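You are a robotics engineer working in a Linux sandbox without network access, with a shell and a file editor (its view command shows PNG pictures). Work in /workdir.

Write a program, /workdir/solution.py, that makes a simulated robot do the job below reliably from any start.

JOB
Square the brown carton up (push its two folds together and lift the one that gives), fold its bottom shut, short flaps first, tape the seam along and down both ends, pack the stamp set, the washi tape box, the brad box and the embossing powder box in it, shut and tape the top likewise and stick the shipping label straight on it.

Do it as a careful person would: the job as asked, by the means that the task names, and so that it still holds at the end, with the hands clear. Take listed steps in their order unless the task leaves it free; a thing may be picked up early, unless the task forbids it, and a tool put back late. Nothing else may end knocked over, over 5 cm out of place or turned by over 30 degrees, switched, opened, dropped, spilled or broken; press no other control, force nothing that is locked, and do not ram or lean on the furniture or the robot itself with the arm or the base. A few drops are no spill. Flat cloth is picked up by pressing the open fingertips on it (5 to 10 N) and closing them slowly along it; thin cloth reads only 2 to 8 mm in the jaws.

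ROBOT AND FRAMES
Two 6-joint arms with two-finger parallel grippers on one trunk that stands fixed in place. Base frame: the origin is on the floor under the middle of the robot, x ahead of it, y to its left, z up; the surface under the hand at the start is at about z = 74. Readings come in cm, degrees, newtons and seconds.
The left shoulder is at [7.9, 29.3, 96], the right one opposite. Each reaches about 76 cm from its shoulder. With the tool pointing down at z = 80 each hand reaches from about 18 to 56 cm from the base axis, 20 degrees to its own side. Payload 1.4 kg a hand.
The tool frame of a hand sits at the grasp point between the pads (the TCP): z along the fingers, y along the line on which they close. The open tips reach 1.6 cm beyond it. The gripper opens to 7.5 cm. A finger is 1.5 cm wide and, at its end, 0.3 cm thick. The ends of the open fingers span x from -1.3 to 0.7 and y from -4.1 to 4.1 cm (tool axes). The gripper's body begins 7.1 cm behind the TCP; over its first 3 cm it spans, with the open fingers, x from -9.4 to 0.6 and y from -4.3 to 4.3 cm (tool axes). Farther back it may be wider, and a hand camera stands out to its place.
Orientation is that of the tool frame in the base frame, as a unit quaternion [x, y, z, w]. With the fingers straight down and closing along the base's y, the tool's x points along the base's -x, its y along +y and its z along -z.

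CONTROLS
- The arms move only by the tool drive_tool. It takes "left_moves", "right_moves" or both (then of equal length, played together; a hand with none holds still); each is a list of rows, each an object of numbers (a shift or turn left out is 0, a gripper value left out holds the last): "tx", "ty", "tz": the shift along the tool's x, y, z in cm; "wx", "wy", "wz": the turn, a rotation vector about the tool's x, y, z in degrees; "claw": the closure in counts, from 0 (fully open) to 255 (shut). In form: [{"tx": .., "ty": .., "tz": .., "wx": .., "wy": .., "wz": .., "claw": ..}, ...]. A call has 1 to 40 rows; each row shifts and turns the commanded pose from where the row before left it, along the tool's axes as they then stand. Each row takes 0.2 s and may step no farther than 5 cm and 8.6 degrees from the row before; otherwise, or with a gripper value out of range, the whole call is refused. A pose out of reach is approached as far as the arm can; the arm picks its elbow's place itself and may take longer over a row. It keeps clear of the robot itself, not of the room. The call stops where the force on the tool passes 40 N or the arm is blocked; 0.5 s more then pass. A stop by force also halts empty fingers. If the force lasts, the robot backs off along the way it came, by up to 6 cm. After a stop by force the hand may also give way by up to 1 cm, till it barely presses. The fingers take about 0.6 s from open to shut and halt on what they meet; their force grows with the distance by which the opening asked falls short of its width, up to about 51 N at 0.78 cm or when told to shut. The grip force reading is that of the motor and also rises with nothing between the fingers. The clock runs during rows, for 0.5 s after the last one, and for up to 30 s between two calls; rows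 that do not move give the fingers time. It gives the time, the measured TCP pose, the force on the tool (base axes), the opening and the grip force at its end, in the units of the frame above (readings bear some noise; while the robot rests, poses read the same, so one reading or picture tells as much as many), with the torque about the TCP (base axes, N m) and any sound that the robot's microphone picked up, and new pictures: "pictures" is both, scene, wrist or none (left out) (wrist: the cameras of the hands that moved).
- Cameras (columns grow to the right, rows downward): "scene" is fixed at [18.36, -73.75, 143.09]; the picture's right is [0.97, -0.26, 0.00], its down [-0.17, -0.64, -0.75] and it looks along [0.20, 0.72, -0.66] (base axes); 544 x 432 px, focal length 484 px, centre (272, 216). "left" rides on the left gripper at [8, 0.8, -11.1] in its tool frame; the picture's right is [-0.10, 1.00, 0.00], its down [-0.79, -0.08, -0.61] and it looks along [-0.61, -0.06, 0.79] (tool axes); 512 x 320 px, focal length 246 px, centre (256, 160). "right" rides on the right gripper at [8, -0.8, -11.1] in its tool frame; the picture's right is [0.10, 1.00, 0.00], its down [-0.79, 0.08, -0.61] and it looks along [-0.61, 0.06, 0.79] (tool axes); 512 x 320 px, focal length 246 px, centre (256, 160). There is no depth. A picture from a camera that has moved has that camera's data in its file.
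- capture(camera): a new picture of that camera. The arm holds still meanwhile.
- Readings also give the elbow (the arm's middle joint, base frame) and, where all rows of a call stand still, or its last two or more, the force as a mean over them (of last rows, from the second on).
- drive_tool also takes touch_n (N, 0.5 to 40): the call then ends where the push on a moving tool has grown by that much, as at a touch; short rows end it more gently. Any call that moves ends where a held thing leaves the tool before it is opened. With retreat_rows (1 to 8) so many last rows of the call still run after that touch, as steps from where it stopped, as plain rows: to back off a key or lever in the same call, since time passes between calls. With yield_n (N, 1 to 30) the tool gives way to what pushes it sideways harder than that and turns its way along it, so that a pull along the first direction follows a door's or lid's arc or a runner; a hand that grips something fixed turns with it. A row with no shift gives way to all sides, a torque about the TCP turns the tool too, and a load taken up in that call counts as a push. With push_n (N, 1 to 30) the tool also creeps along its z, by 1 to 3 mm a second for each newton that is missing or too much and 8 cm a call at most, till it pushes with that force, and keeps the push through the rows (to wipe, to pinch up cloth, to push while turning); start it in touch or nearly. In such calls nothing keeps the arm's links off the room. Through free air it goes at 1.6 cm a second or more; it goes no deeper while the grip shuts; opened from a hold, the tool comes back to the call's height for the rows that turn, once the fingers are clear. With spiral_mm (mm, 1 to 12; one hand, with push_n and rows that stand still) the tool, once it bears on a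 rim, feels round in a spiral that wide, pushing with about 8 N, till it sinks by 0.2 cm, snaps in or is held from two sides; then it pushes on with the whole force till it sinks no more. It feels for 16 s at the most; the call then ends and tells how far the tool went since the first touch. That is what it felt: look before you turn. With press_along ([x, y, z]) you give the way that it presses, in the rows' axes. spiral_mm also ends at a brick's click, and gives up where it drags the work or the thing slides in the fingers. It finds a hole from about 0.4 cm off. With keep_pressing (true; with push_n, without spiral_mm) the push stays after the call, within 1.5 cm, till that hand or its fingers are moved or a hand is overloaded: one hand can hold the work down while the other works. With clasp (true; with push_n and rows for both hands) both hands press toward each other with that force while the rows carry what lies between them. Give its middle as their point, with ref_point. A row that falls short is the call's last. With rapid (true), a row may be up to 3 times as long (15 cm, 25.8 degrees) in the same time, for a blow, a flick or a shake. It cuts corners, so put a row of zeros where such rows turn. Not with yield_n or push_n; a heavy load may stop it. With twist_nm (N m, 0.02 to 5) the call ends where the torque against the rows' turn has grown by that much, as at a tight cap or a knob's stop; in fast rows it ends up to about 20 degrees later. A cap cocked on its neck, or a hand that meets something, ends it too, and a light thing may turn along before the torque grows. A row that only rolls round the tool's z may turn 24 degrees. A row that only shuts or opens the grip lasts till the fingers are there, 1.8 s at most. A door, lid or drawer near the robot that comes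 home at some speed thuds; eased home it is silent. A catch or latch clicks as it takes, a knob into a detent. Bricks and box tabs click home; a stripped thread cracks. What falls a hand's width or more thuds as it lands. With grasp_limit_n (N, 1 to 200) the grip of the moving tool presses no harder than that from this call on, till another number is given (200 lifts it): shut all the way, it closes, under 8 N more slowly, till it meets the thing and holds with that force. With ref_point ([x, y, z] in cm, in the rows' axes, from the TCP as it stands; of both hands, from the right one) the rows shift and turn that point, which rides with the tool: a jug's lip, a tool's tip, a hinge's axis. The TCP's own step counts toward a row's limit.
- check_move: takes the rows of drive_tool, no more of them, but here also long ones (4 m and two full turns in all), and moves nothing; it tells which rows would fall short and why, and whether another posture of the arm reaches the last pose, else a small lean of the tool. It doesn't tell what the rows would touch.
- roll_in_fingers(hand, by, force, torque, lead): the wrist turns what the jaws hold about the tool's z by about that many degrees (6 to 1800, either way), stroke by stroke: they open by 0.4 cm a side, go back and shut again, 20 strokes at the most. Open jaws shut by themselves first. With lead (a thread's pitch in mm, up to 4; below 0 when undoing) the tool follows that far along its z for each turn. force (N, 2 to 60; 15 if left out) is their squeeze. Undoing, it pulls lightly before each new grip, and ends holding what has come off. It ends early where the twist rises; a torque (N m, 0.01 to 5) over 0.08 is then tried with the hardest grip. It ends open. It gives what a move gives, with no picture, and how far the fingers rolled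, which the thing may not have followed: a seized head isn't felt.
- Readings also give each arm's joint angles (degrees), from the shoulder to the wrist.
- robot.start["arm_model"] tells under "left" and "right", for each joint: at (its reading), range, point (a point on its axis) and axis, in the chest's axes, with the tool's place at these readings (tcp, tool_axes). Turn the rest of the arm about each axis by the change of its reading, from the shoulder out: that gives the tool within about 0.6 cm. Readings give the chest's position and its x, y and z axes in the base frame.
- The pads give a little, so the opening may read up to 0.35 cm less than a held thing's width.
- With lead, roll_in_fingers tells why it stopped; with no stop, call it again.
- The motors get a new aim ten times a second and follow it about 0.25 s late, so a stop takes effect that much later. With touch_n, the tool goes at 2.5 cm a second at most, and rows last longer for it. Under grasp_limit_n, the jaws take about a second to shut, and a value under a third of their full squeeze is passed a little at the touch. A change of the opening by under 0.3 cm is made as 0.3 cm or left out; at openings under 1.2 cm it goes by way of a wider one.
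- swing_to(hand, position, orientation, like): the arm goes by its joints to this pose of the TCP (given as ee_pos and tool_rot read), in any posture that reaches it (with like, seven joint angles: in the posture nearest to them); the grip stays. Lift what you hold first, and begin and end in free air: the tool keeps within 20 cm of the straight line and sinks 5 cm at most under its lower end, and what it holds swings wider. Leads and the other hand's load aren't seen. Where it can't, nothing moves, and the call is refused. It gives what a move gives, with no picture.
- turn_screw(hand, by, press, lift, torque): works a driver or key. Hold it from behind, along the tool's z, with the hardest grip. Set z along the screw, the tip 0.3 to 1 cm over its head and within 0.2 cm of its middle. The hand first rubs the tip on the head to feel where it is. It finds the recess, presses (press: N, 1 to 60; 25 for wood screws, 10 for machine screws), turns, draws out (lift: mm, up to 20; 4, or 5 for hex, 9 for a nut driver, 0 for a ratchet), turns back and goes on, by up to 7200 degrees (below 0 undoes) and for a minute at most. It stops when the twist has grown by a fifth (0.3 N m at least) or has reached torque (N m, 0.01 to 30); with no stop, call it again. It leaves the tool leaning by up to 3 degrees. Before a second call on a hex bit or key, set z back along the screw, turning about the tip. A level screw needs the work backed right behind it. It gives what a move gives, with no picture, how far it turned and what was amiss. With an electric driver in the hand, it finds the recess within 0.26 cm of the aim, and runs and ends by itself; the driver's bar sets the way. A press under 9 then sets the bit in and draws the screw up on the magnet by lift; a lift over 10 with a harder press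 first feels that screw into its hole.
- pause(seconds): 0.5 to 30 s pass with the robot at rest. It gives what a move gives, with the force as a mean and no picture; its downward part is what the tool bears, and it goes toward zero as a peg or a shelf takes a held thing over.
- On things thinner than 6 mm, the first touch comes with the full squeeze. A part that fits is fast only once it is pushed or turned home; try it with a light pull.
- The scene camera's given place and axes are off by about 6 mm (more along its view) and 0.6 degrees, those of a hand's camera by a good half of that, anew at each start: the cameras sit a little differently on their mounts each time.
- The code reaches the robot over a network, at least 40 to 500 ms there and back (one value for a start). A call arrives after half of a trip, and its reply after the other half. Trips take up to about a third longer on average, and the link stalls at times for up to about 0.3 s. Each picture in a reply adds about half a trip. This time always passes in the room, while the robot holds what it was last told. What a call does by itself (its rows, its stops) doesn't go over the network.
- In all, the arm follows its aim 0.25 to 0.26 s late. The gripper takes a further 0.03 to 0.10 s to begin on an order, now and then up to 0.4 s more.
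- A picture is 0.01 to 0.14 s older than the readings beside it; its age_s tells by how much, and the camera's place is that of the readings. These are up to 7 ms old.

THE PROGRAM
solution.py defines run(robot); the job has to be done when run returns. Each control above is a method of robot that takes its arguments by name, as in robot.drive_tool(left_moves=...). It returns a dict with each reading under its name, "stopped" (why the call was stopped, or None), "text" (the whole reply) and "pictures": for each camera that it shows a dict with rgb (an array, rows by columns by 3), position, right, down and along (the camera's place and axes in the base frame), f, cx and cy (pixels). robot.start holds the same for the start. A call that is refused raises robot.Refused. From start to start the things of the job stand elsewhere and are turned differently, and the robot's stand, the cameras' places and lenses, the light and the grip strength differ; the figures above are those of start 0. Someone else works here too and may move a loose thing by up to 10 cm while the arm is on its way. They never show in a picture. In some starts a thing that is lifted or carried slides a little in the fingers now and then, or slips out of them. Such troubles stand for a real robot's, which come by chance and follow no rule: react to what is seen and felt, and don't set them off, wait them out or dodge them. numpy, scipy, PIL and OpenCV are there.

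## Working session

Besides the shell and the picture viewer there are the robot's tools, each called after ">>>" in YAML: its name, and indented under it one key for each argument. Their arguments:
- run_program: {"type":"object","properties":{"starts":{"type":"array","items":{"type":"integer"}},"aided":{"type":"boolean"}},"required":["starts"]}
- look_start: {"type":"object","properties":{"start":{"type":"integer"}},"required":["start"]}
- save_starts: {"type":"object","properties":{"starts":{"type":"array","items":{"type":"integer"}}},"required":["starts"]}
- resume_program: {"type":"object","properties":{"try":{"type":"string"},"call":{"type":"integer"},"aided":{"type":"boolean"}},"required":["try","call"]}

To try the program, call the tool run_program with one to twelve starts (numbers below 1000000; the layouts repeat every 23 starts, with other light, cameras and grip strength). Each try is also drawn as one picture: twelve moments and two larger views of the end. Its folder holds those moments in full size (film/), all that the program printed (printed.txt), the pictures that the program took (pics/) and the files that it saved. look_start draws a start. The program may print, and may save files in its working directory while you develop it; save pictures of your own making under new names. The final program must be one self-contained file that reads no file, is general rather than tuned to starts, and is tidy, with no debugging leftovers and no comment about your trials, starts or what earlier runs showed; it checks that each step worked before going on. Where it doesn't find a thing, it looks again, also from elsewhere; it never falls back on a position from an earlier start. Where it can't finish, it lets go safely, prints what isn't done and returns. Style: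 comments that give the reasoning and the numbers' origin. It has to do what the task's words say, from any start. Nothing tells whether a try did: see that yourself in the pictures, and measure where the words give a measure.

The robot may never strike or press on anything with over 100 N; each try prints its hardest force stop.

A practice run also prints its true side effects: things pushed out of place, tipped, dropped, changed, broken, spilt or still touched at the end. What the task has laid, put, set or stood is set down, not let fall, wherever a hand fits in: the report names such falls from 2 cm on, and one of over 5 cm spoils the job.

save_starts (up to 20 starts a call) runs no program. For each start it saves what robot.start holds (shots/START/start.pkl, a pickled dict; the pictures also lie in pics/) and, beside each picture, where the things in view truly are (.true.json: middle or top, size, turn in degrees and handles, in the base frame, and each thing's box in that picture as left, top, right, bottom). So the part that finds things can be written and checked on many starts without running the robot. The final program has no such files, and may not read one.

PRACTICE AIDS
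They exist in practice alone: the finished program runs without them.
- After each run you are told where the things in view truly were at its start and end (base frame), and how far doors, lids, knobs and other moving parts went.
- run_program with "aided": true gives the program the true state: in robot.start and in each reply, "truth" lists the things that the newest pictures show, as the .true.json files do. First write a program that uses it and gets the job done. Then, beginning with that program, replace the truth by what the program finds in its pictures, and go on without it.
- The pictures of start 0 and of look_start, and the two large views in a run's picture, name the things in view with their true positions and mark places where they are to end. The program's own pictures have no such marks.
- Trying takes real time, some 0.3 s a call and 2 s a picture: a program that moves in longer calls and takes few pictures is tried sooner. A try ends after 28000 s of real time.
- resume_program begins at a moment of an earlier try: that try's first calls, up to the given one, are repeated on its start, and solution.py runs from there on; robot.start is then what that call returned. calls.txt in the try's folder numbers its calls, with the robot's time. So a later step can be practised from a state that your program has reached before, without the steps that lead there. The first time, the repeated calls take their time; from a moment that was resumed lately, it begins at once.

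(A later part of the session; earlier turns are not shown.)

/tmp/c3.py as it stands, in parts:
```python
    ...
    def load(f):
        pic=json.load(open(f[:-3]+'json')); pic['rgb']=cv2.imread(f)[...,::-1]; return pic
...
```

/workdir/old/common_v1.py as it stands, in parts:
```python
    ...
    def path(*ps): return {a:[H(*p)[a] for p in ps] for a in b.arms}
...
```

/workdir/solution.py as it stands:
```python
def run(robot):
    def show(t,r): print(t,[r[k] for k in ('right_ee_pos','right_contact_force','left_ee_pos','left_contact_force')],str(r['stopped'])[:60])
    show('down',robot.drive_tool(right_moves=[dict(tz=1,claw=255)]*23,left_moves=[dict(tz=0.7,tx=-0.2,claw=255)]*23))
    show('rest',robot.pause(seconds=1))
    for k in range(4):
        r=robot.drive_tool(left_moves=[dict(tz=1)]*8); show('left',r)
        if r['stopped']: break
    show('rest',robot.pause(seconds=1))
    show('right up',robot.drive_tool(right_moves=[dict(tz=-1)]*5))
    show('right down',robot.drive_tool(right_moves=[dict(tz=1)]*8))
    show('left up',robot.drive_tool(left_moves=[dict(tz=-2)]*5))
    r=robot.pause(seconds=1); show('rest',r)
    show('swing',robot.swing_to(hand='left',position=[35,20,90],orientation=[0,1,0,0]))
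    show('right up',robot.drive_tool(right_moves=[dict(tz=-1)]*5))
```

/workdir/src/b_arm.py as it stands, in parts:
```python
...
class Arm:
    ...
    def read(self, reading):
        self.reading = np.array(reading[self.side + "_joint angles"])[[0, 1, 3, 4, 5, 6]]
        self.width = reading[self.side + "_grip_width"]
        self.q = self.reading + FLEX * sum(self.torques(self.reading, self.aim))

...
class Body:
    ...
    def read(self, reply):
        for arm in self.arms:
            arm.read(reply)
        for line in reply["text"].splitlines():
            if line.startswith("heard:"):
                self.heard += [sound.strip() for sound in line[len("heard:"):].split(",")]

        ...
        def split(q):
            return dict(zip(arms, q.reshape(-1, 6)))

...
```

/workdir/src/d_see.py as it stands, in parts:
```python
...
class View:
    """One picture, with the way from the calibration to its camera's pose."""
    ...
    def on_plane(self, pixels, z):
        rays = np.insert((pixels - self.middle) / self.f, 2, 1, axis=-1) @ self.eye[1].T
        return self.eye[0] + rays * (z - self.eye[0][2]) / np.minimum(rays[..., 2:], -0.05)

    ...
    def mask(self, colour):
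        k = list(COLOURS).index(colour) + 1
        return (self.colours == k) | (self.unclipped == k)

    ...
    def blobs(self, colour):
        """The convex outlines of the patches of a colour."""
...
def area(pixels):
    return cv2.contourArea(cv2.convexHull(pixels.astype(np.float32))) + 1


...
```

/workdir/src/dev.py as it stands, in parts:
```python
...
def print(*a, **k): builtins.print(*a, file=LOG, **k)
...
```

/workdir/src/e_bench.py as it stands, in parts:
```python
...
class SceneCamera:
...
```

View /workdir/v/a.png

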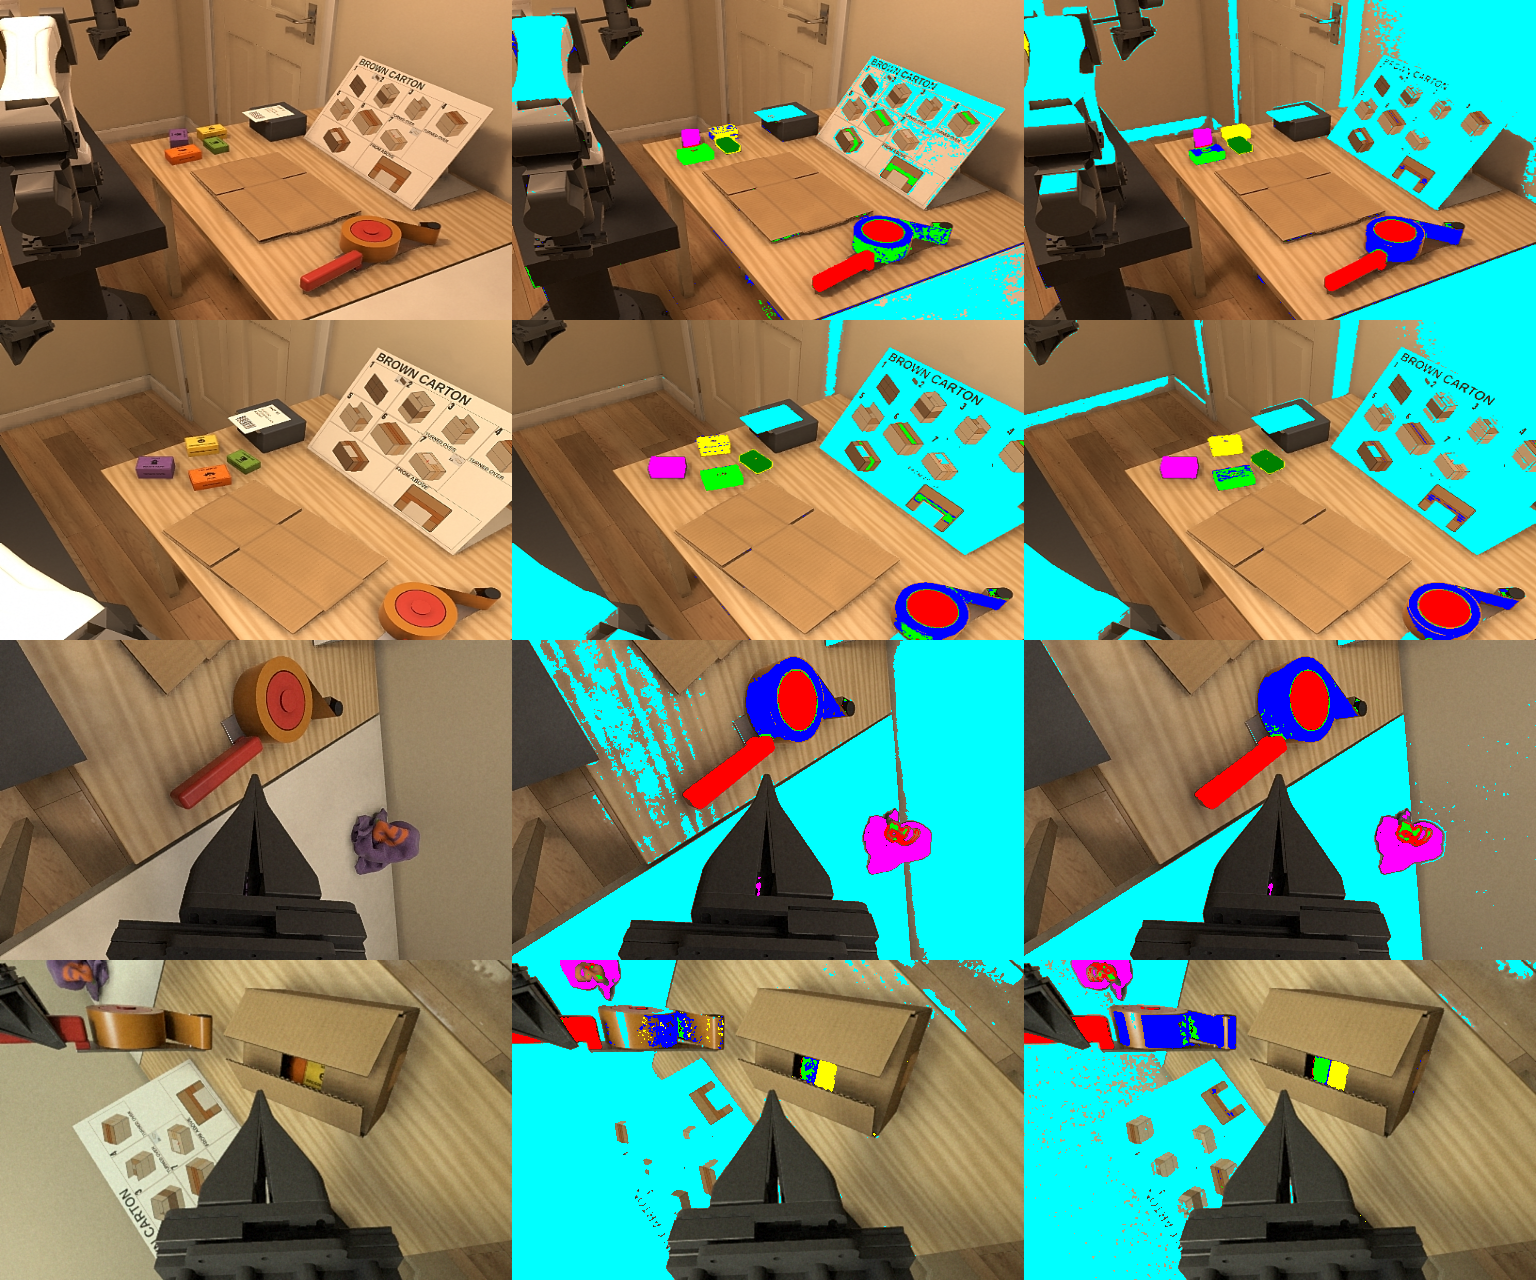

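```bash
cd /workdir && cat > /tmp/c4.py <<'EOF'
import sys,glob,cv2,json,os,re,numpy as np
exec(''.join(open(f).read() for f in sorted(glob.glob('/workdir/src/[a-e]_*.py'))))
runs=sorted(glob.glob('/workdir/runs/135_*')+glob.glob('/workdir/runs/131_*')+glob.glob('/workdir/runs/130_*')+glob.glob('/workdir/runs/129_*'))
tiles=[]
for r in runs:
    for cam in ('scene','left','right'):
        fs=sorted(glob.glob(r+'/pics/*_%s.png'%cam),key=lambda f:int(os.path.basename(f).split('_')[0]))[:(2 if cam=='scene' else 10)]
        own=SceneCamera(); own2=SceneCamera(); own2.tints=[WOOD]*3001
        for f in fs:
            pic=json.load(open(f[:-3]+'json')); pic['rgb']=cv2.imread(f)[...,::-1]
            a,b=View(pic,own2,[]),View(pic,own,[])
            for c in list(COLOURS)[:4]:
                for blob in a.blobs(c):
                    s=a.on_plane(blob.mean(0),76)
                    if area(blob)>120 and 18<s[0]<60 and -8<s[1]<35:
                        m=max([cv2.intersectConvexConvex(blob.astype('f4'),x.astype('f4'))[0] for x in b.blobs(c)]+[0])/area(blob)
                        if m<0.85:
                            u,v=blob.mean(0).astype(int); row=[]
                            for w in (None,a,b):
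                                im=pic['rgb'][...,::-1].copy()
                                if w: im[w.mask(c)]=(255,0,0)
                                row.append(np.pad(im,((40,40),(40,40),(0,0)))[v:v+80,u:u+80])
                            tiles.append(np.hstack(row)); print(f[14:],c,round(m,2))
while len(tiles)%5: tiles.append(0*tiles[0])
if tiles: cv2.imwrite('/workdir/v/a.png',np.vstack([np.hstack(tiles[k:k+5]) for k in range(0,len(tiles),5)]))
EOF
export OMP_NUM_THREADS=1 OPENBLAS_NUM_THREADS=1; python /tmp/c4.py | tail -50
```

```text
129_start30/pics/011_left.png stamp set 0.0
130_start51/pics/024_left.png brad box 0.0
130_start51/pics/038_left.png brad box 0.0
130_start51/pics/038_left.png brad box 0.45
135_start63/pics/014_left.png embossing powder box 0.81
135_start72/pics/023_left.png washi tape box 0.83
```

```bash
cd /workdir && export OMP_NUM_THREADS=1 OPENBLAS_NUM_THREADS=1; python tools/world.py 4,22 2>&1 | cut -c1-300 | tail; python tools/final.py; cp solution.py bak/final_141.py
```

```text
4 ok 27s calls 521 rows 4622 pics 148 | bring -34.5 C(46,-20,25) 0.7 | bring 0.7 C(46,-20,25) 0.7 | bring -0.1 C(48,-20,35) 2.3 | bring -0.9 C(46,-16,-5) 3.9 | bring 0.1 C(46,-26,15) 2.1 | bring -36.2 C(46,-14,15) 2.5 | bring -0.1 C(48,-20,35) 2.4
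22 ok 35s calls 527 rows 4699 pics 147 | !!margin right 0.6 upend.carry.move | !!margin right 0.6 peer.go.travel | bring -69.2 C(42,-14,15) 2.8 | bring -0.2 C(44,-18,35) 2.7 | bring -0.9 C(40,-14,-5) 3.4 | bring -34.5 C(42,-14,15) 3.5 | bring -0.1 C(42,-22,35) 2.2
never used: set()
lines 2780 longest [(133, 1590), (134, 1816), (134, 2333), (135, 1655), (135, 2334), (135, 2444), (137, 2434), (138, 1879)] over120 54 over130 11
```

>>> run_program:
  starts: [75,76,77,78,79,80,81,82,83,84,85,86]

```text
start 75: the program ran to its end; ended at 1778 s after 905 calls; force stops 0; side effects: none; picture: runs/141_start75/film.png
truly, at the start (base frame, cm): brown carton middle [32.3, -4.4, 74.2], turned -80.0 degrees; stamp set middle [53.8, 0.6, 75.5], turned 176.0 degrees; brown carton inside top [28.2, -5.1, 81.3], turned -80.0 degrees; washi tape box middle [29.9, 23.7, 75.9], turned 105.0 degrees; brad box middle [44.7, 15.9, 75.2], turned -120.0 degrees; embossing powder box middle [30.8, 14.1, 75.7], turned 142.0 degrees; shipping label middle [57.8, 22.3, 81.5], turned -94.0 degrees; brown carton left bottom flap middle [23.9, -2.8, 74.8], turned to 0.0 degrees (shut 90.0, open 0.0); brown carton front bottom flap middle [24.1, -5.8, 74.2], turned to 0.0 degrees (shut 90.0, open 0.0); brown carton left wall middle [31.8, -1.4, 74.8], turned to 2.0 degrees (shut 90.0, open 0.0); brown carton back bottom flap middle [26.4, -19.6, 75.1], turned to 0.0 degrees (shut 90.0, open 0.0); brown carton back wall middle [34.7, -18.2, 75.1], turned to 178.0 degrees (shut 90.0, open 0.0); brown carton left top flap middle [39.7, -0.1, 74.8], turned to 0.0 degrees (shut 90.0, open 0.0); brown carton front top flap middle [40.6, -3.0, 74.2], turned to 0.0 degrees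 (shut 90.0, open 0.0); brown carton right bottom flap middle [27.3, -22.5, 74.4], turned to -0.0 degrees (shut 90.0, open 0.0); brown carton right wall middle [35.2, -21.2, 74.4], turned to 2.0 degrees (shut 90.0, open 0.0)
truly, at the end (base frame, cm): brown carton middle [48.2, -16.3, 79.0], turned -62.0 degrees; shipping label middle [42.8, -21.1, 84.0], turned -146.0 degrees; folded purple t-shirt middle [33.7, -67.4, 77.0], turned -90.0 degrees; folded purple t-shirt middle [34.2, -66.5, 75.0], turned -92.0 degrees; label feeder middle [60.4, 22.1, 77.7], turned -94.0 degrees; red tape gun middle [42.3, -37.5, 76.9], turned 8.0 degrees; brown carton back wall middle [35.8, -23.5, 79.0], turned to 92.3 degrees (shut 90.0, open 0.0); brown carton back top flap middle [38.9, -21.8, 83.8], turned to 90.2 degrees (shut 90.0, open 0.0); brown carton right top flap middle [45.0, -25.8, 83.4], turned to 90.2 degrees (shut 90.0, open 0.0); brown carton right wall middle [46.8, -28.9, 79.0], turned to 87.7 degrees (shut 90.0, open 0.0)
truly, parts that move: brown carton left bottom flap turns from 90 (shut) to 0 (open) degrees: 0 at the start, 0 to 157.1 on the way, 89.7 at the end; brown carton front bottom flap turns from 90 (shut) to 0 (open) degrees: 0 at the start, -0.5 to 90.5 on the way, 90 at the end; brown carton left wall turns from 90 (shut) to 0 (open) degrees: 2 at the start, 2 to 135 on the way, 87.7 at the end; brown carton back bottom flap turns from 90 (shut) to 0 (open) degrees: 0 at the start, -0.3 to 90.6 on the way, 90 at the end; brown carton back wall turns from 90 (shut) to 0 (open) degrees: 178 at the start, 45 to 178 on the way, 92.3 at the end; brown carton left top flap turns from 90 (shut) to 0 (open) degrees: 0 at the start, -54.1 to 155.4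 on the way, 94.2 at the end; brown carton front top flap turns from 90 (shut) to 0 (open) degrees: 0 at the start, -4.8 to 90.5 on the way, 90.4 at the end; brown carton right bottom flap turns from 90 (shut) to 0 (open) degrees: -0 at the start, -0 to 161.9 on the way, 89.7 at the end
Trying again: stopped in row 4 (right hand): the held thing left the tool; the commanded pose is now the measured one
The carton is packed, taped and labelled.

start 76: the program ran to its end; ended at 1707 s after 891 calls; force stops 0; side effects: none; picture: runs/141_start76/film.png
truly, at the start (base frame, cm): stamp set middle [34.8, 0.9, 75.5], turned -2.0 degrees; brown carton inside top [33.2, -18.5, 81.3], turned -87.0 degrees; washi tape box middle [34.7, 9.6, 75.9], turned 136.0 degrees; brad box middle [50.4, 0.2, 75.2], turned 8.0 degrees; embossing powder box middle [44.7, 10.5, 75.7], turned -57.0 degrees; shipping label middle [61.0, 6.2, 81.5], turned -90.0 degrees; brown carton back bottom flap middle [29.9, -32.8, 75.1], turned to 0.0 degrees (shut 90.0, open 0.0); brown carton front bottom flap middle [29.0, -18.8, 74.2], turned to 0.0 degrees (shut 90.0, open 0.0); brown carton left bottom flap middle [29.2, -15.8, 74.8], turned to 0.0 degrees (shut 90.0, open 0.0); brown carton back wall middle [38.2, -32.3, 75.1], turned to 178.0 degrees (shut 90.0, open 0.0); brown carton left wall middle [37.2, -15.3, 74.8], turned to 2.0 degrees (shut 90.0, open 0.0); brown carton right bottom flap middle [30.4, -35.7, 74.4], turned to -0.0 degrees (shut 90.0, open 0.0); brown carton right wall middle [38.4, -35.3, 74.4], turned to 2.0 degrees (shut 90.0, open 0.0); brown carton back top flap middle [46.6, -31.8, 75.1], turned to 0.0 degrees (shut 90.0, open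 0.0); brown carton left top flap middle [45.2, -14.8, 74.8], turned to 0.0 degrees (shut 90.0, open 0.0); brown carton front top flap middle [45.8, -17.8, 74.2], turned to 0.0 degrees (shut 90.0, open 0.0)
truly, at the end (base frame, cm): shipping label middle [42.2, -23.0, 84.0], turned -146.0 degrees
truly, parts that move: brown carton back bottom flap turns from 90 (shut) to 0 (open) degrees: 0 at the start, -2 to 90.6 on the way, 90 at the end; brown carton front bottom flap turns from 90 (shut) to 0 (open) degrees: 0 at the start, -1.8 to 90.5 on the way, 90 at the end; brown carton left bottom flap turns from 90 (shut) to 0 (open) degrees: 0 at the start, 0 to 157.9 on the way, 89.7 at the end; brown carton back wall turns from 90 (shut) to 0 (open) degrees: 178 at the start, 45 to 178 on the way, 92.2 at the end; brown carton left wall turns from 90 (shut) to 0 (open) degrees: 2 at the start, 2 to 135 on the way, 87.8 at the end; brown carton right bottom flap turns from 90 (shut) to 0 (open) degrees: -0 at the start, -0 to 161.9 on the way, 89.7 at the end; brown carton right wall turns from 90 (shut) to 0 (open) degrees: 2 at the start, 2 to 135 on the way, 87.8 at the end; brown carton back top flap turns from 90 (shut) to 0 (open) degrees: 0 at the start, 0 to 90.4 on the way, 90.2 at the end
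The carton is packed, taped and labelled.

start 77: the program ran to its end; ended at 2073 s after 1016 calls; force stops 0; side effects: none; picture: runs/141_start77/film.png
truly, at the start (base frame, cm): brown carton middle [45.9, -22.0, 74.2], turned -80.0 degrees; stamp set middle [48.3, -5.4, 75.5], turned 163.0 degrees; brown carton inside top [41.8, -22.7, 81.3], turned -80.0 degrees; washi tape box middle [40.6, 3.5, 75.9], turned -34.0 degrees; brad box middle [57.2, -4.2, 75.2], turned 96.0 degrees; embossing powder box middle [52.8, 5.7, 75.7], turned -22.0 degrees; shipping label middle [65.8, 2.5, 81.5], turned -93.0 degrees; brown carton left bottom flap middle [37.6, -20.4, 74.8], turned to 0.0 degrees (shut 90.0, open 0.0); brown carton front bottom flap middle [37.7, -23.4, 74.2], turned to 0.0 degrees (shut 90.0, open 0.0); brown carton left wall middle [45.4, -19.0, 74.8], turned to 2.0 degrees (shut 90.0, open 0.0); brown carton back bottom flap middle [40.0, -37.2, 75.1], turned to 0.0 degrees (shut 90.0, open 0.0); brown carton back wall middle [48.3, -35.8, 75.1], turned to 178.0 degrees (shut 90.0, open 0.0); brown carton left top flap middle [53.3, -17.7, 74.8], turned to 0.0 degrees (shut 90.0, open 0.0); brown carton front top flap middle [54.2, -20.6, 74.2], turned to 0.0 degrees (shut 90.0, open 0.0); brown carton back top flap middle [56.5, -34.4, 75.1], turned to 0.0 degrees (shut 90.0, open 0.0); red tape gun middle [52.4, -56.8, 76.9], turned 10.0 degrees
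truly, at the end (base frame, cm): brown carton middle [50.8, -18.9, 79.0], turned -54.0 degrees; shipping label middle [45.2, -23.4, 84.0], turned -144.0 degrees; brown carton back top flap middle [42.4, -25.7, 83.8], turned to 90.2 degrees (shut 90.0, open 0.0); brown carton back wall middle [39.5, -27.8, 79.0], turned to 91.9 degrees (shut 90.0, open 0.0); brown carton right top flap middle [49.0, -28.8, 83.4], turned to 90.0 degrees (shut 90.0, open 0.0); brown carton left top flap middle [41.3, -18.0, 83.1], turned to 94.3 degrees (shut 90.0, open 0.0); brown carton front top flap middle [48.0, -21.1, 83.8], turned to 90.3 degrees (shut 90.0, open 0.0); brown carton left wall middle [39.1, -15.2, 79.0], turned to 88.1 degrees (shut 90.0, open 0.0); brown carton right wall middle [51.2, -31.6, 79.0], turned to 88.1 degrees (shut 90.0, open 0.0); red tape gun middle [51.4, -57.6, 76.9], turned 8.0 degrees
truly, parts that move: brown carton left bottom flap turns from 90 (shut) to 0 (open) degrees: 0 at the start, 0 to 156.4 on the way, 89.7 at the end; brown carton front bottom flap turns from 90 (shut) to 0 (open) degrees: 0 at the start, -2.4 to 90.5 on the way, 90 at the end; brown carton left wall turns from 90 (shut) to 0 (open) degrees: 2 at the start, 2 to 135 on the way, 88.1 at the end; brown carton back bottom flap turns from 90 (shut) to 0 (open) degrees: 0 at the start, -5 to 90.5 on the way, 90 at the end; brown carton back wall turns from 90 (shut) to 0 (open) degrees: 178 at the start, 45 to 178 on the way, 91.9 at the end; brown carton left top flap turns from 90 (shut) to 0 (open) degrees: 0 at the start, -55.5 to 155.3 on the way, 94.3 at the end; brown carton front top flap turns from 90 (shut) to 0 (open) degrees: 0 at the start, -4.7 to 90.4 on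 the way, 90.3 at the end; brown carton back top flap turns from 90 (shut) to 0 (open) degrees: 0 at the start, -0.8 to 90.4 on the way, 90.2 at the end
Trying again: missed the brad box
Trying again: the tape gun is out of reach
Trying again: the tape gun is out of reach
Trying again: the tape gun is out of reach
The carton is packed, taped and labelled.

start 78: the program ran to its end; ended at 1199 s after 483 calls; force stops 0; side effects: none; picture: runs/141_start78/film.png
truly, at the start (base frame, cm): brown carton middle [52.9, -17.0, 74.2], turned -89.0 degrees; stamp set middle [37.0, -3.0, 75.5], turned 129.0 degrees; brown carton inside top [48.7, -17.1, 81.3], turned -89.0 degrees; washi tape box middle [41.7, 8.1, 75.9], turned 13.0 degrees; brad box middle [51.3, 1.0, 75.2], turned -9.0 degrees; embossing powder box middle [53.3, 9.1, 75.7], turned -30.0 degrees; shipping label middle [66.5, 7.7, 81.5], turned -89.0 degrees; brown carton front bottom flap middle [44.6, -17.2, 74.2], turned to 0.0 degrees (shut 90.0, open 0.0); brown carton left bottom flap middle [44.9, -14.2, 74.8], turned to 0.0 degrees (shut 90.0, open 0.0); brown carton back bottom flap middle [44.9, -31.2, 75.1], turned to 0.0 degrees (shut 90.0, open 0.0); brown carton left wall middle [52.9, -14.0, 74.8], turned to 2.0 degrees (shut 90.0, open 0.0); brown carton back wall middle [53.3, -31.0, 75.1], turned to 178.0 degrees (shut 90.0, open 0.0); brown carton left top flap middle [60.8, -13.8, 74.8], turned to 0.0 degrees (shut 90.0, open 0.0); brown carton front top flap middle [61.3, -16.8, 74.2], turned to 0.0 degrees (shut 90.0, open 0.0); brown carton back top flap middle [61.7, -30.8, 75.1], turned to 0.0 degrees (shut 90.0, open 0.0); red tape gun middle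 [52.4, -51.9, 76.9], turned 10.0 degrees
truly, at the end (base frame, cm): brown carton middle [38.0, -21.9, 85.9], turned -55.0 degrees; stamp set middle [36.9, -2.8, 75.5], turned 128.0 degrees; brown carton inside top [43.9, -17.7, 90.1], turned -55.0 degrees; washi tape box middle [41.7, 8.1, 75.9], turned 13.0 degrees; brad box middle [51.3, 1.0, 75.2], turned -9.0 degrees; embossing powder box middle [53.3, 9.1, 75.7], turned -30.0 degrees; shipping label middle [66.5, 7.7, 81.5], turned -89.0 degrees; brown carton front bottom flap middle [40.3, -20.2, 92.9], turned to 52.9 degrees (shut 90.0, open 0.0); brown carton right bottom flap middle [48.0, -23.3, 89.9], turned to 96.3 degrees (shut 90.0, open 0.0); brown carton front top flap middle [38.1, -21.8, 77.5], turned to 1.3 degrees (shut 90.0, open 0.0); brown carton right wall middle [49.9, -26.3, 85.9], turned to 87.8 degrees (shut 90.0, open 0.0); brown carton left bottom flap middle [40.1, -12.6, 90.0], turned to 95.0 degrees (shut 90.0, open 0.0); brown carton back bottom flap middle [47.7, -15.6, 92.9], turned to 52.9 degrees (shut 90.0, open 0.0); brown carton left wall middle [38.2, -9.6, 85.9], turned to 87.8 degrees (shut 90.0, open 0.0); brown carton right top flap middle [49.9, -26.3, 77.9], turned to -0.0 degrees (shut 90.0, open 0.0); brown carton back wall middle [50.1, -14.0, 85.9], turned to 92.2 degrees (shut 90.0, open 0.0)
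truly, parts that move: brown carton front bottom flap turns from 90 (shut) to 0 (open) degrees: 0 at the start, -2.2 to 90.5 on the way, 52.9 at the end; brown carton left bottom flap turns from 90 (shut) to 0 (open) degrees: 0 at the start, 0 to 156.7 on the way, 95 at the end; brown carton back bottom flap turns from 90 (shut) to 0 (open) degrees: 0 at the start, -3.9 to 90.5 on the way, 52.9 at the end; brown carton left wall turns from 90 (shut) to 0 (open) degrees: 2 at the start, 2 to 135 on the way, 87.8 at the end; brown carton back wall turns from 90 (shut) to 0 (open) degrees: 178 at the start, 45 to 178 on the way, 92.2 at the end; brown carton left top flap turns from 90 (shut) to 0 (open) degrees: 0 at the start, 0 to 0.1 on the way, 0.1 at the end; brown carton front top flap turns from 90 (shut) to 0 (open) degrees: 0 at the start, 0 to 2.7 on the way, 1.3 at the end; brown carton back top flap turns from 90 (shut) to 0 (open) degrees: 0 at the start, -0.7 to 0.6 on the way, -0.7 at the end
Trying again: the tape gun has turned in the jaws
Trying again: stopped in row 6 (right hand): the held thing left the tool; the commanded pose is now the measured one
Trying again: no place from which to take the tape gun
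Trying again: no place from which to take the tape gun
Trying again: no place from which to take the tape gun
Trying again: no place from which to take the tape gun
Trying again: no place from which to take the tape gun
Trying again: no place from which to take the tape gun
Trying again: no place from which to take the tape gun
Giving up: no place from which to take the tape gun
Not done: tape the bottom; take the top in hand; stand it top up; spread the top flaps; pack the stamp set; pack the washi tape box; pack the brad box; pack the embossing powder box; slide the boxes together; fold the top shut; tape the top; put the tape gun back; stick the label on

start 79: the program ran to its end; ended at 1668 s after 881 calls; force stops 0; side effects: none; picture: runs/141_start79/film.png
truly, at the start (base frame, cm): brown carton middle [47.1, -4.6, 74.2], turned -81.0 degrees; stamp set middle [41.1, 11.3, 75.5], turned 160.0 degrees; brown carton inside top [43.0, -5.2, 81.3], turned -81.0 degrees; washi tape box middle [36.1, 21.1, 75.9], turned 12.0 degrees; brad box middle [51.4, 12.6, 75.2], turned 61.0 degrees; embossing powder box middle [55.5, 21.7, 75.7], turned -23.0 degrees; shipping label middle [65.6, 17.2, 81.5], turned -92.0 degrees; brown carton left bottom flap middle [38.8, -2.8, 74.8], turned to 0.0 degrees (shut 90.0, open 0.0); brown carton left wall middle [46.7, -1.6, 74.8], turned to 2.0 degrees (shut 90.0, open 0.0); brown carton front bottom flap middle [38.8, -5.9, 74.2], turned to 0.0 degrees (shut 90.0, open 0.0); brown carton back bottom flap middle [40.9, -19.7, 75.1], turned to 0.0 degrees (shut 90.0, open 0.0); brown carton left top flap middle [54.6, -0.4, 74.8], turned to 0.0 degrees (shut 90.0, open 0.0); brown carton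 right bottom flap middle [41.8, -22.6, 74.4], turned to -0.0 degrees (shut 90.0, open 0.0); brown carton front top flap middle [55.4, -3.3, 74.2], turned to 0.0 degrees (shut 90.0, open 0.0); brown carton back wall middle [49.2, -18.4, 75.1], turned to 178.0 degrees (shut 90.0, open 0.0); label feeder middle [68.2, 17.1, 77.7], turned -92.0 degrees
truly, at the end (base frame, cm): shipping label middle [42.1, -22.8, 84.0], turned -146.0 degrees
truly, parts that move: brown carton left bottom flap turns from 90 (shut) to 0 (open) degrees: 0 at the start, 0 to 156.6 on the way, 89.7 at the end; brown carton left wall turns from 90 (shut) to 0 (open) degrees: 2 at the start, 2 to 135 on the way, 90.1 at the end; brown carton front bottom flap turns from 90 (shut) to 0 (open) degrees: 0 at the start, 0 to 90.8 on the way, 90 at the end; brown carton back bottom flap turns from 90 (shut) to 0 (open) degrees: 0 at the start, 0 to 90.7 on the way, 90.3 at the end; brown carton left top flap turns from 90 (shut) to 0 (open) degrees: 0 at the start, -54.9 to 157.6 on the way, 95.6 at the end; brown carton right bottom flap turns from 90 (shut) to 0 (open) degrees: -0 at the start, -0 to 160 on the way, 89.7 at the end; brown carton front top flap turns from 90 (shut) to 0 (open) degrees: 0 at the start, -2 to 90.4 on the way, 90.3 at the end; brown carton back wall turns from 90 (shut) to 0 (open) degrees: 178 at the start, 45 to 178 on the way, 89.9 at the end
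Trying again: stopped in row 4 (left hand): the held thing left the tool; the commanded pose is now the measured one
The carton is packed, taped and labelled.

start 80: the program ran to its end; ended at 1681 s after 876 calls; force stops 0; side effects: none; picture: runs/141_start80/film.png
truly, at the start (base frame, cm): brown carton middle [40.1, -17.9, 74.2], turned -75.0 degrees; stamp set middle [38.0, 6.0, 75.5], turned -77.0 degrees; brown carton inside top [36.0, -18.9, 81.3], turned -75.0 degrees; washi tape box middle [52.3, -1.2, 75.9], turned 67.0 degrees; brad box middle [63.7, -11.9, 75.2], turned 159.0 degrees; embossing powder box middle [47.1, 7.6, 75.7], turned -4.0 degrees; shipping label middle [62.2, 6.6, 81.5], turned -95.0 degrees; brown carton left bottom flap middle [31.6, -17.0, 74.8], turned to 0.0 degrees (shut 90.0, open 0.0); brown carton front bottom flap middle [31.9, -20.0, 74.2], turned to 0.0 degrees (shut 90.0, open 0.0); brown carton left wall middle [39.3, -15.0, 74.8], turned to 2.0 degrees (shut 90.0, open 0.0); brown carton back bottom flap middle [35.5, -33.5, 75.1], turned to 0.0 degrees (shut 90.0, open 0.0); brown carton back wall middle [43.6, -31.4, 75.1], turned to 178.0 degrees (shut 90.0, open 0.0); brown carton left top flap middle [47.0, -12.9, 74.8], turned to 0.0 degrees (shut 90.0, open 0.0); brown carton right bottom flap middle [36.7, -36.3, 74.4], turned to -0.0 degrees (shut 90.0, open 0.0); brown carton front top flap middle [48.2, -15.7, 74.2], turned to 0.0 degrees (shut 90.0, open 0.0); brown carton right wall middle [44.4, -34.3, 74.4], turned to 2.0 degrees (shut 90.0, open 0.0)
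truly, at the end (base frame, cm): brown carton middle [50.5, -15.8, 79.0], turned -50.0 degrees; shipping label middle [45.5, -21.2, 84.0], turned -139.0 degrees; brown carton back wall middle [39.7, -25.3, 79.0], turned to 91.4 degrees (shut 90.0, open 0.0); brown carton back top flap middle [42.4, -23.0, 83.8], turned to 90.3 degrees (shut 90.0, open 0.0)
truly, parts that move: brown carton left bottom flap turns from 90 (shut) to 0 (open) degrees: 0 at the start, 0 to 157.1 on the way, 89.7 at the end; brown carton front bottom flap turns from 90 (shut) to 0 (open) degrees: 0 at the start, -2 to 90.6 on the way, 90 at the end; brown carton left wall turns from 90 (shut) to 0 (open) degrees: 2 at the start, 2 to 135 on the way, 88.6 at the end; brown carton back bottom flap turns from 90 (shut) to 0 (open) degrees: 0 at the start, -1.9 to 90.8 on the way, 90 at the end; brown carton back wall turns from 90 (shut) to 0 (open) degrees: 178 at the start, 45 to 178 on the way, 91.4 at the end; brown carton left top flap turns from 90 (shut) to 0 (open) degrees: 0 at the start, -55.9 to 158.7 on the way, 96.3 at the end; brown carton right bottom flap turns from 90 (shut) to 0 (open) degrees: -0 at the start, -0 to 163.6 on the way, 89.7 at the end; brown carton front top flap turns from 90 (shut) to 0 (open) degrees: 0 at the start, -3.6 to 90.5 on the way, 90.4 at the end
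The carton is packed, taped and labelled.

start 81: the program ran to its end; ended at 1611 s after 835 calls; force stops 0; side effects: none; picture: runs/141_start81/film.png
truly, at the start (base frame, cm): brown carton middle [41.7, -16.9, 74.2], turned -100.0 degrees; stamp set middle [26.4, 1.6, 75.5], turned 79.0 degrees; brown carton inside top [37.5, -16.2, 81.3], turned -100.0 degrees; washi tape box middle [36.7, 8.0, 75.9], turned -7.0 degrees; brad box middle [33.9, -0.9, 75.2], turned 102.0 degrees; embossing powder box middle [45.9, 2.7, 75.7], turned -2.0 degrees; shipping label middle [56.2, 6.6, 81.5], turned -93.0 degrees; brown carton left bottom flap middle [34.4, -12.5, 74.8], turned to 0.0 degrees (shut 90.0, open 0.0); brown carton front bottom flap middle [33.4, -15.4, 74.2], turned to 0.0 degrees (shut 90.0, open 0.0); brown carton back bottom flap middle [30.9, -29.2, 75.1], turned to 0.0 degrees (shut 90.0, open 0.0); brown carton left wall middle [42.2, -14.0, 74.8], turned to 2.0 degrees (shut 90.0, open 0.0); brown carton right bottom flap middle [30.7, -32.2, 74.4], turned to -0.0 degrees (shut 90.0, open 0.0); brown carton back wall middle [39.1, -30.7, 75.1], turned to 178.0 degrees (shut 90.0, open 0.0); brown carton right wall middle [38.6, -33.7, 74.4], turned to 2.0 degrees (shut 90.0, open 0.0); brown carton left top flap middle [50.1, -15.4, 74.8], turned to 0.0 degrees (shut 90.0, open 0.0); brown carton front top flap middle [49.9, -18.5, 74.2], turned to 0.0 degrees (shut 90.0, open 0.0)
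truly, at the end (base frame, cm): brown carton middle [48.5, -18.2, 79.0], turned -56.0 degrees; shipping label middle [42.7, -23.4, 84.0], turned -147.0 degrees
truly, parts that move: brown carton left bottom flap turns from 90 (shut) to 0 (open) degrees: 0 at the start, 0 to 157.5 on the way, 89.7 at the end; brown carton front bottom flap turns from 90 (shut) to 0 (open) degrees: 0 at the start, -2.2 to 90.5 on the way, 90 at the end; brown carton back bottom flap turns from 90 (shut) to 0 (open) degrees: 0 at the start, -2.8 to 90.5 on the way, 90 at the end; brown carton left wall turns from 90 (shut) to 0 (open) degrees: 2 at the start, 2 to 135 on the way, 87.7 at the end; brown carton right bottom flap turns from 90 (shut) to 0 (open) degrees: -0 at the start, -0 to 161.2 on the way, 89.7 at the end; brown carton back wall turns from 90 (shut) to 0 (open) degrees: 178 at the start, 45 to 178 on the way, 92.3 at the end; brown carton right wall turns from 90 (shut) to 0 (open) degrees: 2 at the start, 2 to 135 on the way, 87.7 at the end; brown carton left top flap turns from 90 (shut) to 0 (open) degrees: 0 at the start, -54.9 to 155.4 on the way, 94.3 at the end
Trying again: stopped in row 10 (left hand): the arm was blocked (hand on something outside); the commanded pose is now the measured one
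The carton is packed, taped and labelled.

start 82: the program ran to its end; ended at 1907 s after 954 calls; force stops 0; side effects: none; picture: runs/141_start82/film.png
truly, at the start (base frame, cm): brown carton middle [36.8, -6.3, 74.2], turned -91.0 degrees; stamp set middle [31.6, 10.8, 75.5], turned -42.0 degrees; brown carton inside top [32.6, -6.2, 81.3], turned -91.0 degrees; washi tape box middle [28.4, 20.3, 75.9], turned 1.0 degrees; brad box middle [46.5, 8.0, 75.2], turned 86.0 degrees; embossing powder box middle [46.3, 18.0, 75.7], turned 12.0 degrees; shipping label middle [56.2, 17.2, 81.5], turned -87.0 degrees; brown carton left bottom flap middle [28.9, -3.1, 74.8], turned to 0.0 degrees (shut 90.0, open 0.0); brown carton front bottom flap middle [28.4, -6.1, 74.2], turned to 0.0 degrees (shut 90.0, open 0.0); brown carton left wall middle [36.9, -3.3, 74.8], turned to 2.0 degrees (shut 90.0, open 0.0); brown carton back bottom flap middle [28.1, -20.1, 75.1], turned to 0.0 degrees (shut 90.0, open 0.0); brown carton back wall middle [36.5, -20.3, 75.1], turned to 178.0 degrees (shut 90.0, open 0.0); brown carton right bottom flap middle [28.4, -23.1, 74.4], turned to -0.0 degrees (shut 90.0, open 0.0); brown carton left top flap middle [44.9, -3.5, 74.8], turned to 0.0 degrees (shut 90.0, open 0.0); brown carton front top flap middle [45.2, -6.5, 74.2], turned to 0.0 degrees (shut 90.0, open 0.0); brown carton right wall middle [36.4, -23.3, 74.4], turned to 2.0 degrees (shut 90.0, open 0.0)
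truly, at the end (base frame, cm): brown carton middle [48.8, -20.7, 79.0], turned -64.0 degrees; shipping label middle [42.6, -26.1, 84.0], turned -150.0 degrees; label feeder middle [58.8, 17.3, 77.7], turned -87.0 degrees
truly, parts that move: brown carton left bottom flap turns from 90 (shut) to 0 (open) degrees: 0 at the start, 0 to 157.8 on the way, 89.7 at the end; brown carton front bottom flap turns from 90 (shut) to 0 (open) degrees: 0 at the start, -1.3 to 90.7 on the way, 90 at the end; brown carton left wall turns from 90 (shut) to 0 (open) degrees: 2 at the start, 2 to 135 on the way, 88.8 at the end; brown carton back bottom flap turns from 90 (shut) to 0 (open) degrees: 0 at the start, -1.6 to 90.5 on the way, 90 at the end; brown carton back wall turns from 90 (shut) to 0 (open) degrees: 178 at the start, 45 to 178 on the way, 91.2 at the end; brown carton right bottom flap turns from 90 (shut) to 0 (open) degrees: -0 at the start, -0 to 161.3 on the way, 89.7 at the end; brown carton left top flap turns from 90 (shut) to 0 (open) degrees: 0 at the start, -54.7 to 156.8 on the way, 95.1 at the end; brown carton front top flap turns from 90 (shut) to 0 (open) degrees: 0 at the start, -4.4 to 90.4 on the way, 90.3 at the end
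Trying again: the tape did not stick all the way
The carton is packed, taped and labelled.

start 83: the program ran to its end; ended at 1862 s after 893 calls; force stops 0; side effects: none; picture: runs/141_start83/film.png
truly, at the start (base frame, cm): brown carton middle [45.3, -21.1, 74.2], turned -90.0 degrees; stamp set middle [35.0, -3.2, 75.5], turned 0.0 degrees; brown carton inside top [41.0, -21.1, 81.3], turned -90.0 degrees; washi tape box middle [37.3, 5.2, 75.9], turned 71.0 degrees; brad box middle [44.5, -1.6, 75.2], turned 92.0 degrees; embossing powder box middle [46.5, 5.3, 75.7], turned 0.0 degrees; shipping label middle [61.0, 1.3, 81.5], turned -90.0 degrees; brown carton left bottom flap middle [37.3, -18.1, 74.8], turned to 0.0 degrees (shut 90.0, open 0.0); brown carton front bottom flap middle [36.9, -21.1, 74.2], turned to 0.0 degrees (shut 90.0, open 0.0); brown carton back bottom flap middle [36.9, -35.1, 75.1], turned to 0.0 degrees (shut 90.0, open 0.0); brown carton left wall middle [45.3, -18.1, 74.8], turned to 2.0 degrees (shut 90.0, open 0.0); brown carton back wall middle [45.3, -35.1, 75.1], turned to 178.0 degrees (shut 90.0, open 0.0); brown carton left top flap middle [53.3, -18.1, 74.8], turned to 0.0 degrees (shut 90.0, open 0.0); brown carton front top flap middle [53.6, -21.1, 74.2], turned to 0.0 degrees (shut 90.0, open 0.0); brown carton back top flap middle [53.6, -35.1, 75.1], turned to 0.0 degrees (shut 90.0, open 0.0); red tape gun middle [47.4, -56.8, 76.9], turned 10.0 degrees
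truly, at the end (base frame, cm): brown carton middle [49.3, -17.8, 79.0], turned -54.0 degrees; shipping label middle [44.8, -23.0, 84.0], turned -144.0 degrees; brown carton back top flap middle [40.8, -24.4, 83.8], turned to 90.2 degrees (shut 90.0, open 0.0); brown carton back wall middle [37.9, -26.5, 79.0], turned to 91.7 degrees (shut 90.0, open 0.0); brown carton right top flap middle [47.4, -27.5, 83.4], turned to 90.5 degrees (shut 90.0, open 0.0); brown carton left top flap middle [39.8, -16.7, 83.1], turned to 95.2 degrees (shut 90.0, open 0.0); brown carton front top flap middle [46.4, -19.9, 83.8], turned to 90.4 degrees (shut 90.0, open 0.0); brown carton right wall middle [49.5, -30.4, 79.0], turned to 88.3 degrees (shut 90.0, open 0.0); brown carton left wall middle [37.6, -13.9, 79.0], turned to 88.3 degrees (shut 90.0, open 0.0); red tape gun middle [46.8, -57.8, 76.9], turned 9.0 degrees
truly, parts that move: brown carton left bottom flap turns from 90 (shut) to 0 (open) degrees: 0 at the start, 0 to 157.2 on the way, 89.7 at the end; brown carton front bottom flap turns from 90 (shut) to 0 (open) degrees: 0 at the start, -1.7 to 90.6 on the way, 90 at the end; brown carton back bottom flap turns from 90 (shut) to 0 (open) degrees: 0 at the start, -2 to 90.6 on the way, 90 at the end; brown carton left wall turns from 90 (shut) to 0 (open) degrees: 2 at the start, 2 to 135 on the way, 88.3 at the end; brown carton back wall turns from 90 (shut) to 0 (open) degrees: 178 at the start, 45 to 178 on the way, 91.7 at the end; brown carton left top flap turns from 90 (shut) to 0 (open) degrees: 0 at the start, -53.4 to 156.9 on the way, 95.2 at the end; brown carton front top flap turns from 90 (shut) to 0 (open) degrees: 0 at the start, -4.7 to 90.5 on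 the way, 90.4 at the end; brown carton back top flap turns from 90 (shut) to 0 (open) degrees: 0 at the start, 0 to 90.4 on the way, 90.2 at the end
Trying again: stopped in row 40 (right hand): the held thing left the tool; the commanded pose is now the measured one
The carton is packed, taped and labelled.

start 84: the program ran to its end; ended at 1766 s after 908 calls; force stops 0; side effects: none; picture: runs/141_start84/film.png
truly, at the start (base frame, cm): brown carton middle [47.5, -0.7, 74.2], turned -90.0 degrees; stamp set middle [43.6, 15.5, 75.5], turned 111.0 degrees; brown carton inside top [43.3, -0.7, 81.3], turned -90.0 degrees; washi tape box middle [35.9, 25.4, 75.9], turned 179.0 degrees; brad box middle [66.9, 7.2, 75.2], turned 60.0 degrees; embossing powder box middle [46.1, 27.5, 75.7], turned 161.0 degrees; shipping label middle [66.0, 21.3, 81.5], turned -90.0 degrees; brown carton left bottom flap middle [39.5, 2.3, 74.8], turned to 0.0 degrees (shut 90.0, open 0.0); brown carton back bottom flap middle [39.1, -14.7, 75.1], turned to 0.0 degrees (shut 90.0, open 0.0); brown carton front bottom flap middle [39.1, -0.7, 74.2], turned to 0.0 degrees (shut 90.0, open 0.0); brown carton left wall middle [47.5, 2.3, 74.8], turned to 2.0 degrees (shut 90.0, open 0.0); brown carton right bottom flap middle [39.5, -17.7, 74.4], turned to -0.0 degrees (shut 90.0, open 0.0); brown carton back wall middle [47.5, -14.7, 75.1], turned to 178.0 degrees (shut 90.0, open 0.0); brown carton right wall middle [47.5, -17.8, 74.4], turned to 2.0 degrees (shut 90.0, open 0.0); brown carton left top flap middle [55.5, 2.3, 74.8], turned to 0.0 degrees (shut 90.0, open 0.0); brown carton front top flap middle [55.9, -0.7, 74.2], turned to 0.0 degrees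 (shut 90.0, open 0.0)
truly, at the end (base frame, cm): brown carton middle [50.8, -18.7, 79.0], turned -53.0 degrees; shipping label middle [45.3, -23.6, 84.0], turned -143.0 degrees
truly, parts that move: brown carton left bottom flap turns from 90 (shut) to 0 (open) degrees: 0 at the start, 0 to 156.9 on the way, 89.7 at the end; brown carton back bottom flap turns from 90 (shut) to 0 (open) degrees: 0 at the start, -2.1 to 90.8 on the way, 90 at the end; brown carton front bottom flap turns from 90 (shut) to 0 (open) degrees: 0 at the start, -1.8 to 90.7 on the way, 90 at the end; brown carton left wall turns from 90 (shut) to 0 (open) degrees: 2 at the start, 2 to 135 on the way, 89.4 at the end; brown carton right bottom flap turns from 90 (shut) to 0 (open) degrees: -0 at the start, -0 to 160.3 on the way, 89.7 at the end; brown carton back wall turns from 90 (shut) to 0 (open) degrees: 178 at the start, 45 to 178 on the way, 90.6 at the end; brown carton right wall turns from 90 (shut) to 0 (open) degrees: 2 at the start, 2 to 135 on the way, 89.4 at the end; brown carton left top flap turns from 90 (shut) to 0 (open) degrees: 0 at the start, -52 to 154.5 on the way, 93.9 at the end
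Trying again: stopped in row 9 (right hand): the arm was blocked; the commanded pose is now the measured one
Trying again: stopped in row 9 (right hand): the arm was blocked; the commanded pose is now the measured one
The carton is packed, taped and labelled.

start 85: the program ran to its end; ended at 1780 s after 962 calls; force stops 0; side effects: none; picture: runs/141_start85/film.png
truly, at the start (base frame, cm): brown carton middle [48.6, -15.3, 74.2], turned -118.0 degrees; stamp set middle [40.2, 1.9, 75.5], turned -114.0 degrees; brown carton inside top [44.8, -13.3, 81.3], turned -118.0 degrees; washi tape box middle [37.3, 11.6, 75.9], turned 2.0 degrees; brad box middle [53.1, 1.6, 75.2], turned -144.0 degrees; embossing powder box middle [52.2, 10.7, 75.7], turned -10.0 degrees; shipping label middle [64.6, 6.6, 81.5], turned -85.0 degrees; brown carton back bottom flap middle [34.6, -23.8, 75.1], turned to 0.0 degrees (shut 90.0, open 0.0); brown carton front bottom flap middle [41.1, -11.4, 74.2], turned to 0.0 degrees (shut 90.0, open 0.0); brown carton left bottom flap middle [42.9, -8.9, 74.8], turned to 0.0 degrees (shut 90.0, open 0.0); brown carton back wall middle [42.1, -27.7, 75.1], turned to 178.0 degrees (shut 90.0, open 0.0); brown carton left wall middle [50.0, -12.6, 74.8], turned to 2.0 degrees (shut 90.0, open 0.0); brown carton back top flap middle [49.5, -31.6, 75.1], turned to 0.0 degrees (shut 90.0, open 0.0); brown carton front top flap middle [56.0, -19.2, 74.2], turned to 0.0 degrees (shut 90.0, open 0.0); brown carton left top flap middle [57.0, -16.4, 74.8], turned to 0.0 degrees (shut 90.0, open 0.0)
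truly, at the end (base frame, cm): brown carton middle [50.0, -15.5, 79.0], turned -47.0 degrees; shipping label middle [45.0, -21.3, 84.0], turned -138.0 degrees; brown carton back top flap middle [42.5, -23.2, 83.8], turned to 90.2 degrees (shut 90.0, open 0.0); brown carton back wall middle [39.9, -25.6, 79.0], turned to 92.4 degrees (shut 90.0, open 0.0); brown carton right top flap middle [49.3, -25.5, 83.4], turned to 90.0 degrees (shut 90.0, open 0.0); brown carton left top flap middle [40.5, -15.6, 83.2], turned to 94.2 degrees (shut 90.0, open 0.0); brown carton front top flap middle [47.4, -17.9, 83.8], turned to 90.3 degrees (shut 90.0, open 0.0); brown carton left wall middle [38.0, -13.1, 79.0], turned to 87.6 degrees (shut 90.0, open 0.0); brown carton right wall middle [51.9, -28.0, 79.0], turned to 87.6 degrees (shut 90.0, open 0.0); red tape gun middle [47.0, -52.5, 76.9], turned 9.0 degrees
truly, parts that move: brown carton back bottom flap turns from 90 (shut) to 0 (open) degrees: 0 at the start, -4.2 to 90.6 on the way, 90 at the end; brown carton front bottom flap turns from 90 (shut) to 0 (open) degrees: 0 at the start, -3.5 to 90.5 on the way, 90 at the end; brown carton left bottom flap turns from 90 (shut) to 0 (open) degrees: 0 at the start, 0 to 157.3 on the way, 89.7 at the end; brown carton back wall turns from 90 (shut) to 0 (open) degrees: 178 at the start, 45 to 178 on the way, 92.4 at the end; brown carton left wall turns from 90 (shut) to 0 (open) degrees: 2 at the start, 2 to 135 on the way, 87.6 at the end; brown carton back top flap turns from 90 (shut) to 0 (open) degrees: 0 at the start, -1.1 to 90.4 on the way, 90.2 at the end; brown carton front top flap turns from 90 (shut) to 0 (open) degrees: 0 at the start, -3.4 to 90.4 on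 the way, 90.3 at the end; brown carton left top flap turns from 90 (shut) to 0 (open) degrees: 0 at the start, -57.8 to 155.1 on the way, 94.2 at the end
The carton is packed, taped and labelled.

start 86: the program ran to its end; ended at 2047 s after 957 calls; force stops 0; side effects: none; picture: runs/141_start86/film.png
truly, at the start (base frame, cm): brown carton middle [46.3, -11.8, 74.2], turned -80.0 degrees; stamp set middle [45.2, 7.3, 75.5], turned -13.0 degrees; brown carton inside top [42.1, -12.5, 81.3], turned -80.0 degrees; washi tape box middle [43.8, 16.3, 75.9], turned -77.0 degrees; brad box middle [55.3, 4.6, 75.2], turned -163.0 degrees; embossing powder box middle [55.7, 14.3, 75.7], turned 144.0 degrees; shipping label middle [69.5, 12.0, 81.5], turned -87.0 degrees; brown carton back bottom flap middle [40.3, -26.9, 75.1], turned to 0.0 degrees (shut 90.0, open 0.0); brown carton front bottom flap middle [38.0, -13.1, 74.2], turned to 0.0 degrees (shut 90.0, open 0.0); brown carton left bottom flap middle [37.9, -10.1, 74.8], turned to 0.0 degrees (shut 90.0, open 0.0); brown carton back wall middle [48.6, -25.6, 75.1], turned to 178.0 degrees (shut 90.0, open 0.0); brown carton left wall middle [45.8, -8.8, 74.8], turned to 2.0 degrees (shut 90.0, open 0.0); brown carton back top flap middle [56.9, -24.2, 75.1], turned to 0.0 degrees (shut 90.0, open 0.0); brown carton front top flap middle [54.6, -10.4, 74.2], turned to 0.0 degrees (shut 90.0, open 0.0); brown carton left top flap middle [53.7, -7.5, 74.8], turned to 0.0 degrees (shut 90.0, open 0.0); red tape gun middle [52.4, -46.9, 76.9], turned 10.0 degrees
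truly, at the end (base frame, cm): brown carton middle [48.0, -17.8, 79.0], turned -57.0 degrees; shipping label middle [42.4, -22.9, 84.0], turned -147.0 degrees; brown carton back top flap middle [39.2, -24.1, 83.8], turned to 90.2 degrees (shut 90.0, open 0.0); brown carton back wall middle [36.2, -26.0, 79.0], turned to 92.3 degrees (shut 90.0, open 0.0); brown carton right top flap middle [45.6, -27.6, 83.4], turned to 90.0 degrees (shut 90.0, open 0.0); brown carton left top flap middle [38.6, -16.3, 83.0], turned to 97.4 degrees (shut 90.0, open 0.0); brown carton front top flap middle [45.0, -19.7, 83.8], turned to 90.3 degrees (shut 90.0, open 0.0); brown carton right wall middle [47.6, -30.5, 79.0], turned to 87.7 degrees (shut 90.0, open 0.0); brown carton left wall middle [36.6, -13.4, 79.0], turned to 87.7 degrees (shut 90.0, open 0.0); red tape gun middle [52.1, -47.5, 76.9], turned 9.0 degrees
truly, parts that move: brown carton back bottom flap turns from 90 (shut) to 0 (open) degrees: 0 at the start, -0.9 to 90.5 on the way, 90 at the end; brown carton front bottom flap turns from 90 (shut) to 0 (open) degrees: 0 at the start, -1 to 90.5 on the way, 90 at the end; brown carton left bottom flap turns from 90 (shut) to 0 (open) degrees: 0 at the start, 0 to 157.6 on the way, 89.7 at the end; brown carton back wall turns from 90 (shut) to 0 (open) degrees: 178 at the start, 45 to 178 on the way, 92.3 at the end; brown carton left wall turns from 90 (shut) to 0 (open) degrees: 2 at the start, 2 to 135 on the way, 87.7 at the end; brown carton back top flap turns from 90 (shut) to 0 (open) degrees: 0 at the start, -0.2 to 90.4 on the way, 90.2 at the end; brown carton front top flap turns from 90 (shut) to 0 (open) degrees: 0 at the start, -10.9 to 90.4 on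 the way, 90.3 at the end; brown carton left top flap turns from 90 (shut) to 0 (open) degrees: 0 at the start, -55.4 to 160.6 on the way, 97.4 at the end
Trying again: a short flap has not been folded
The carton is packed, taped and labelled.
```

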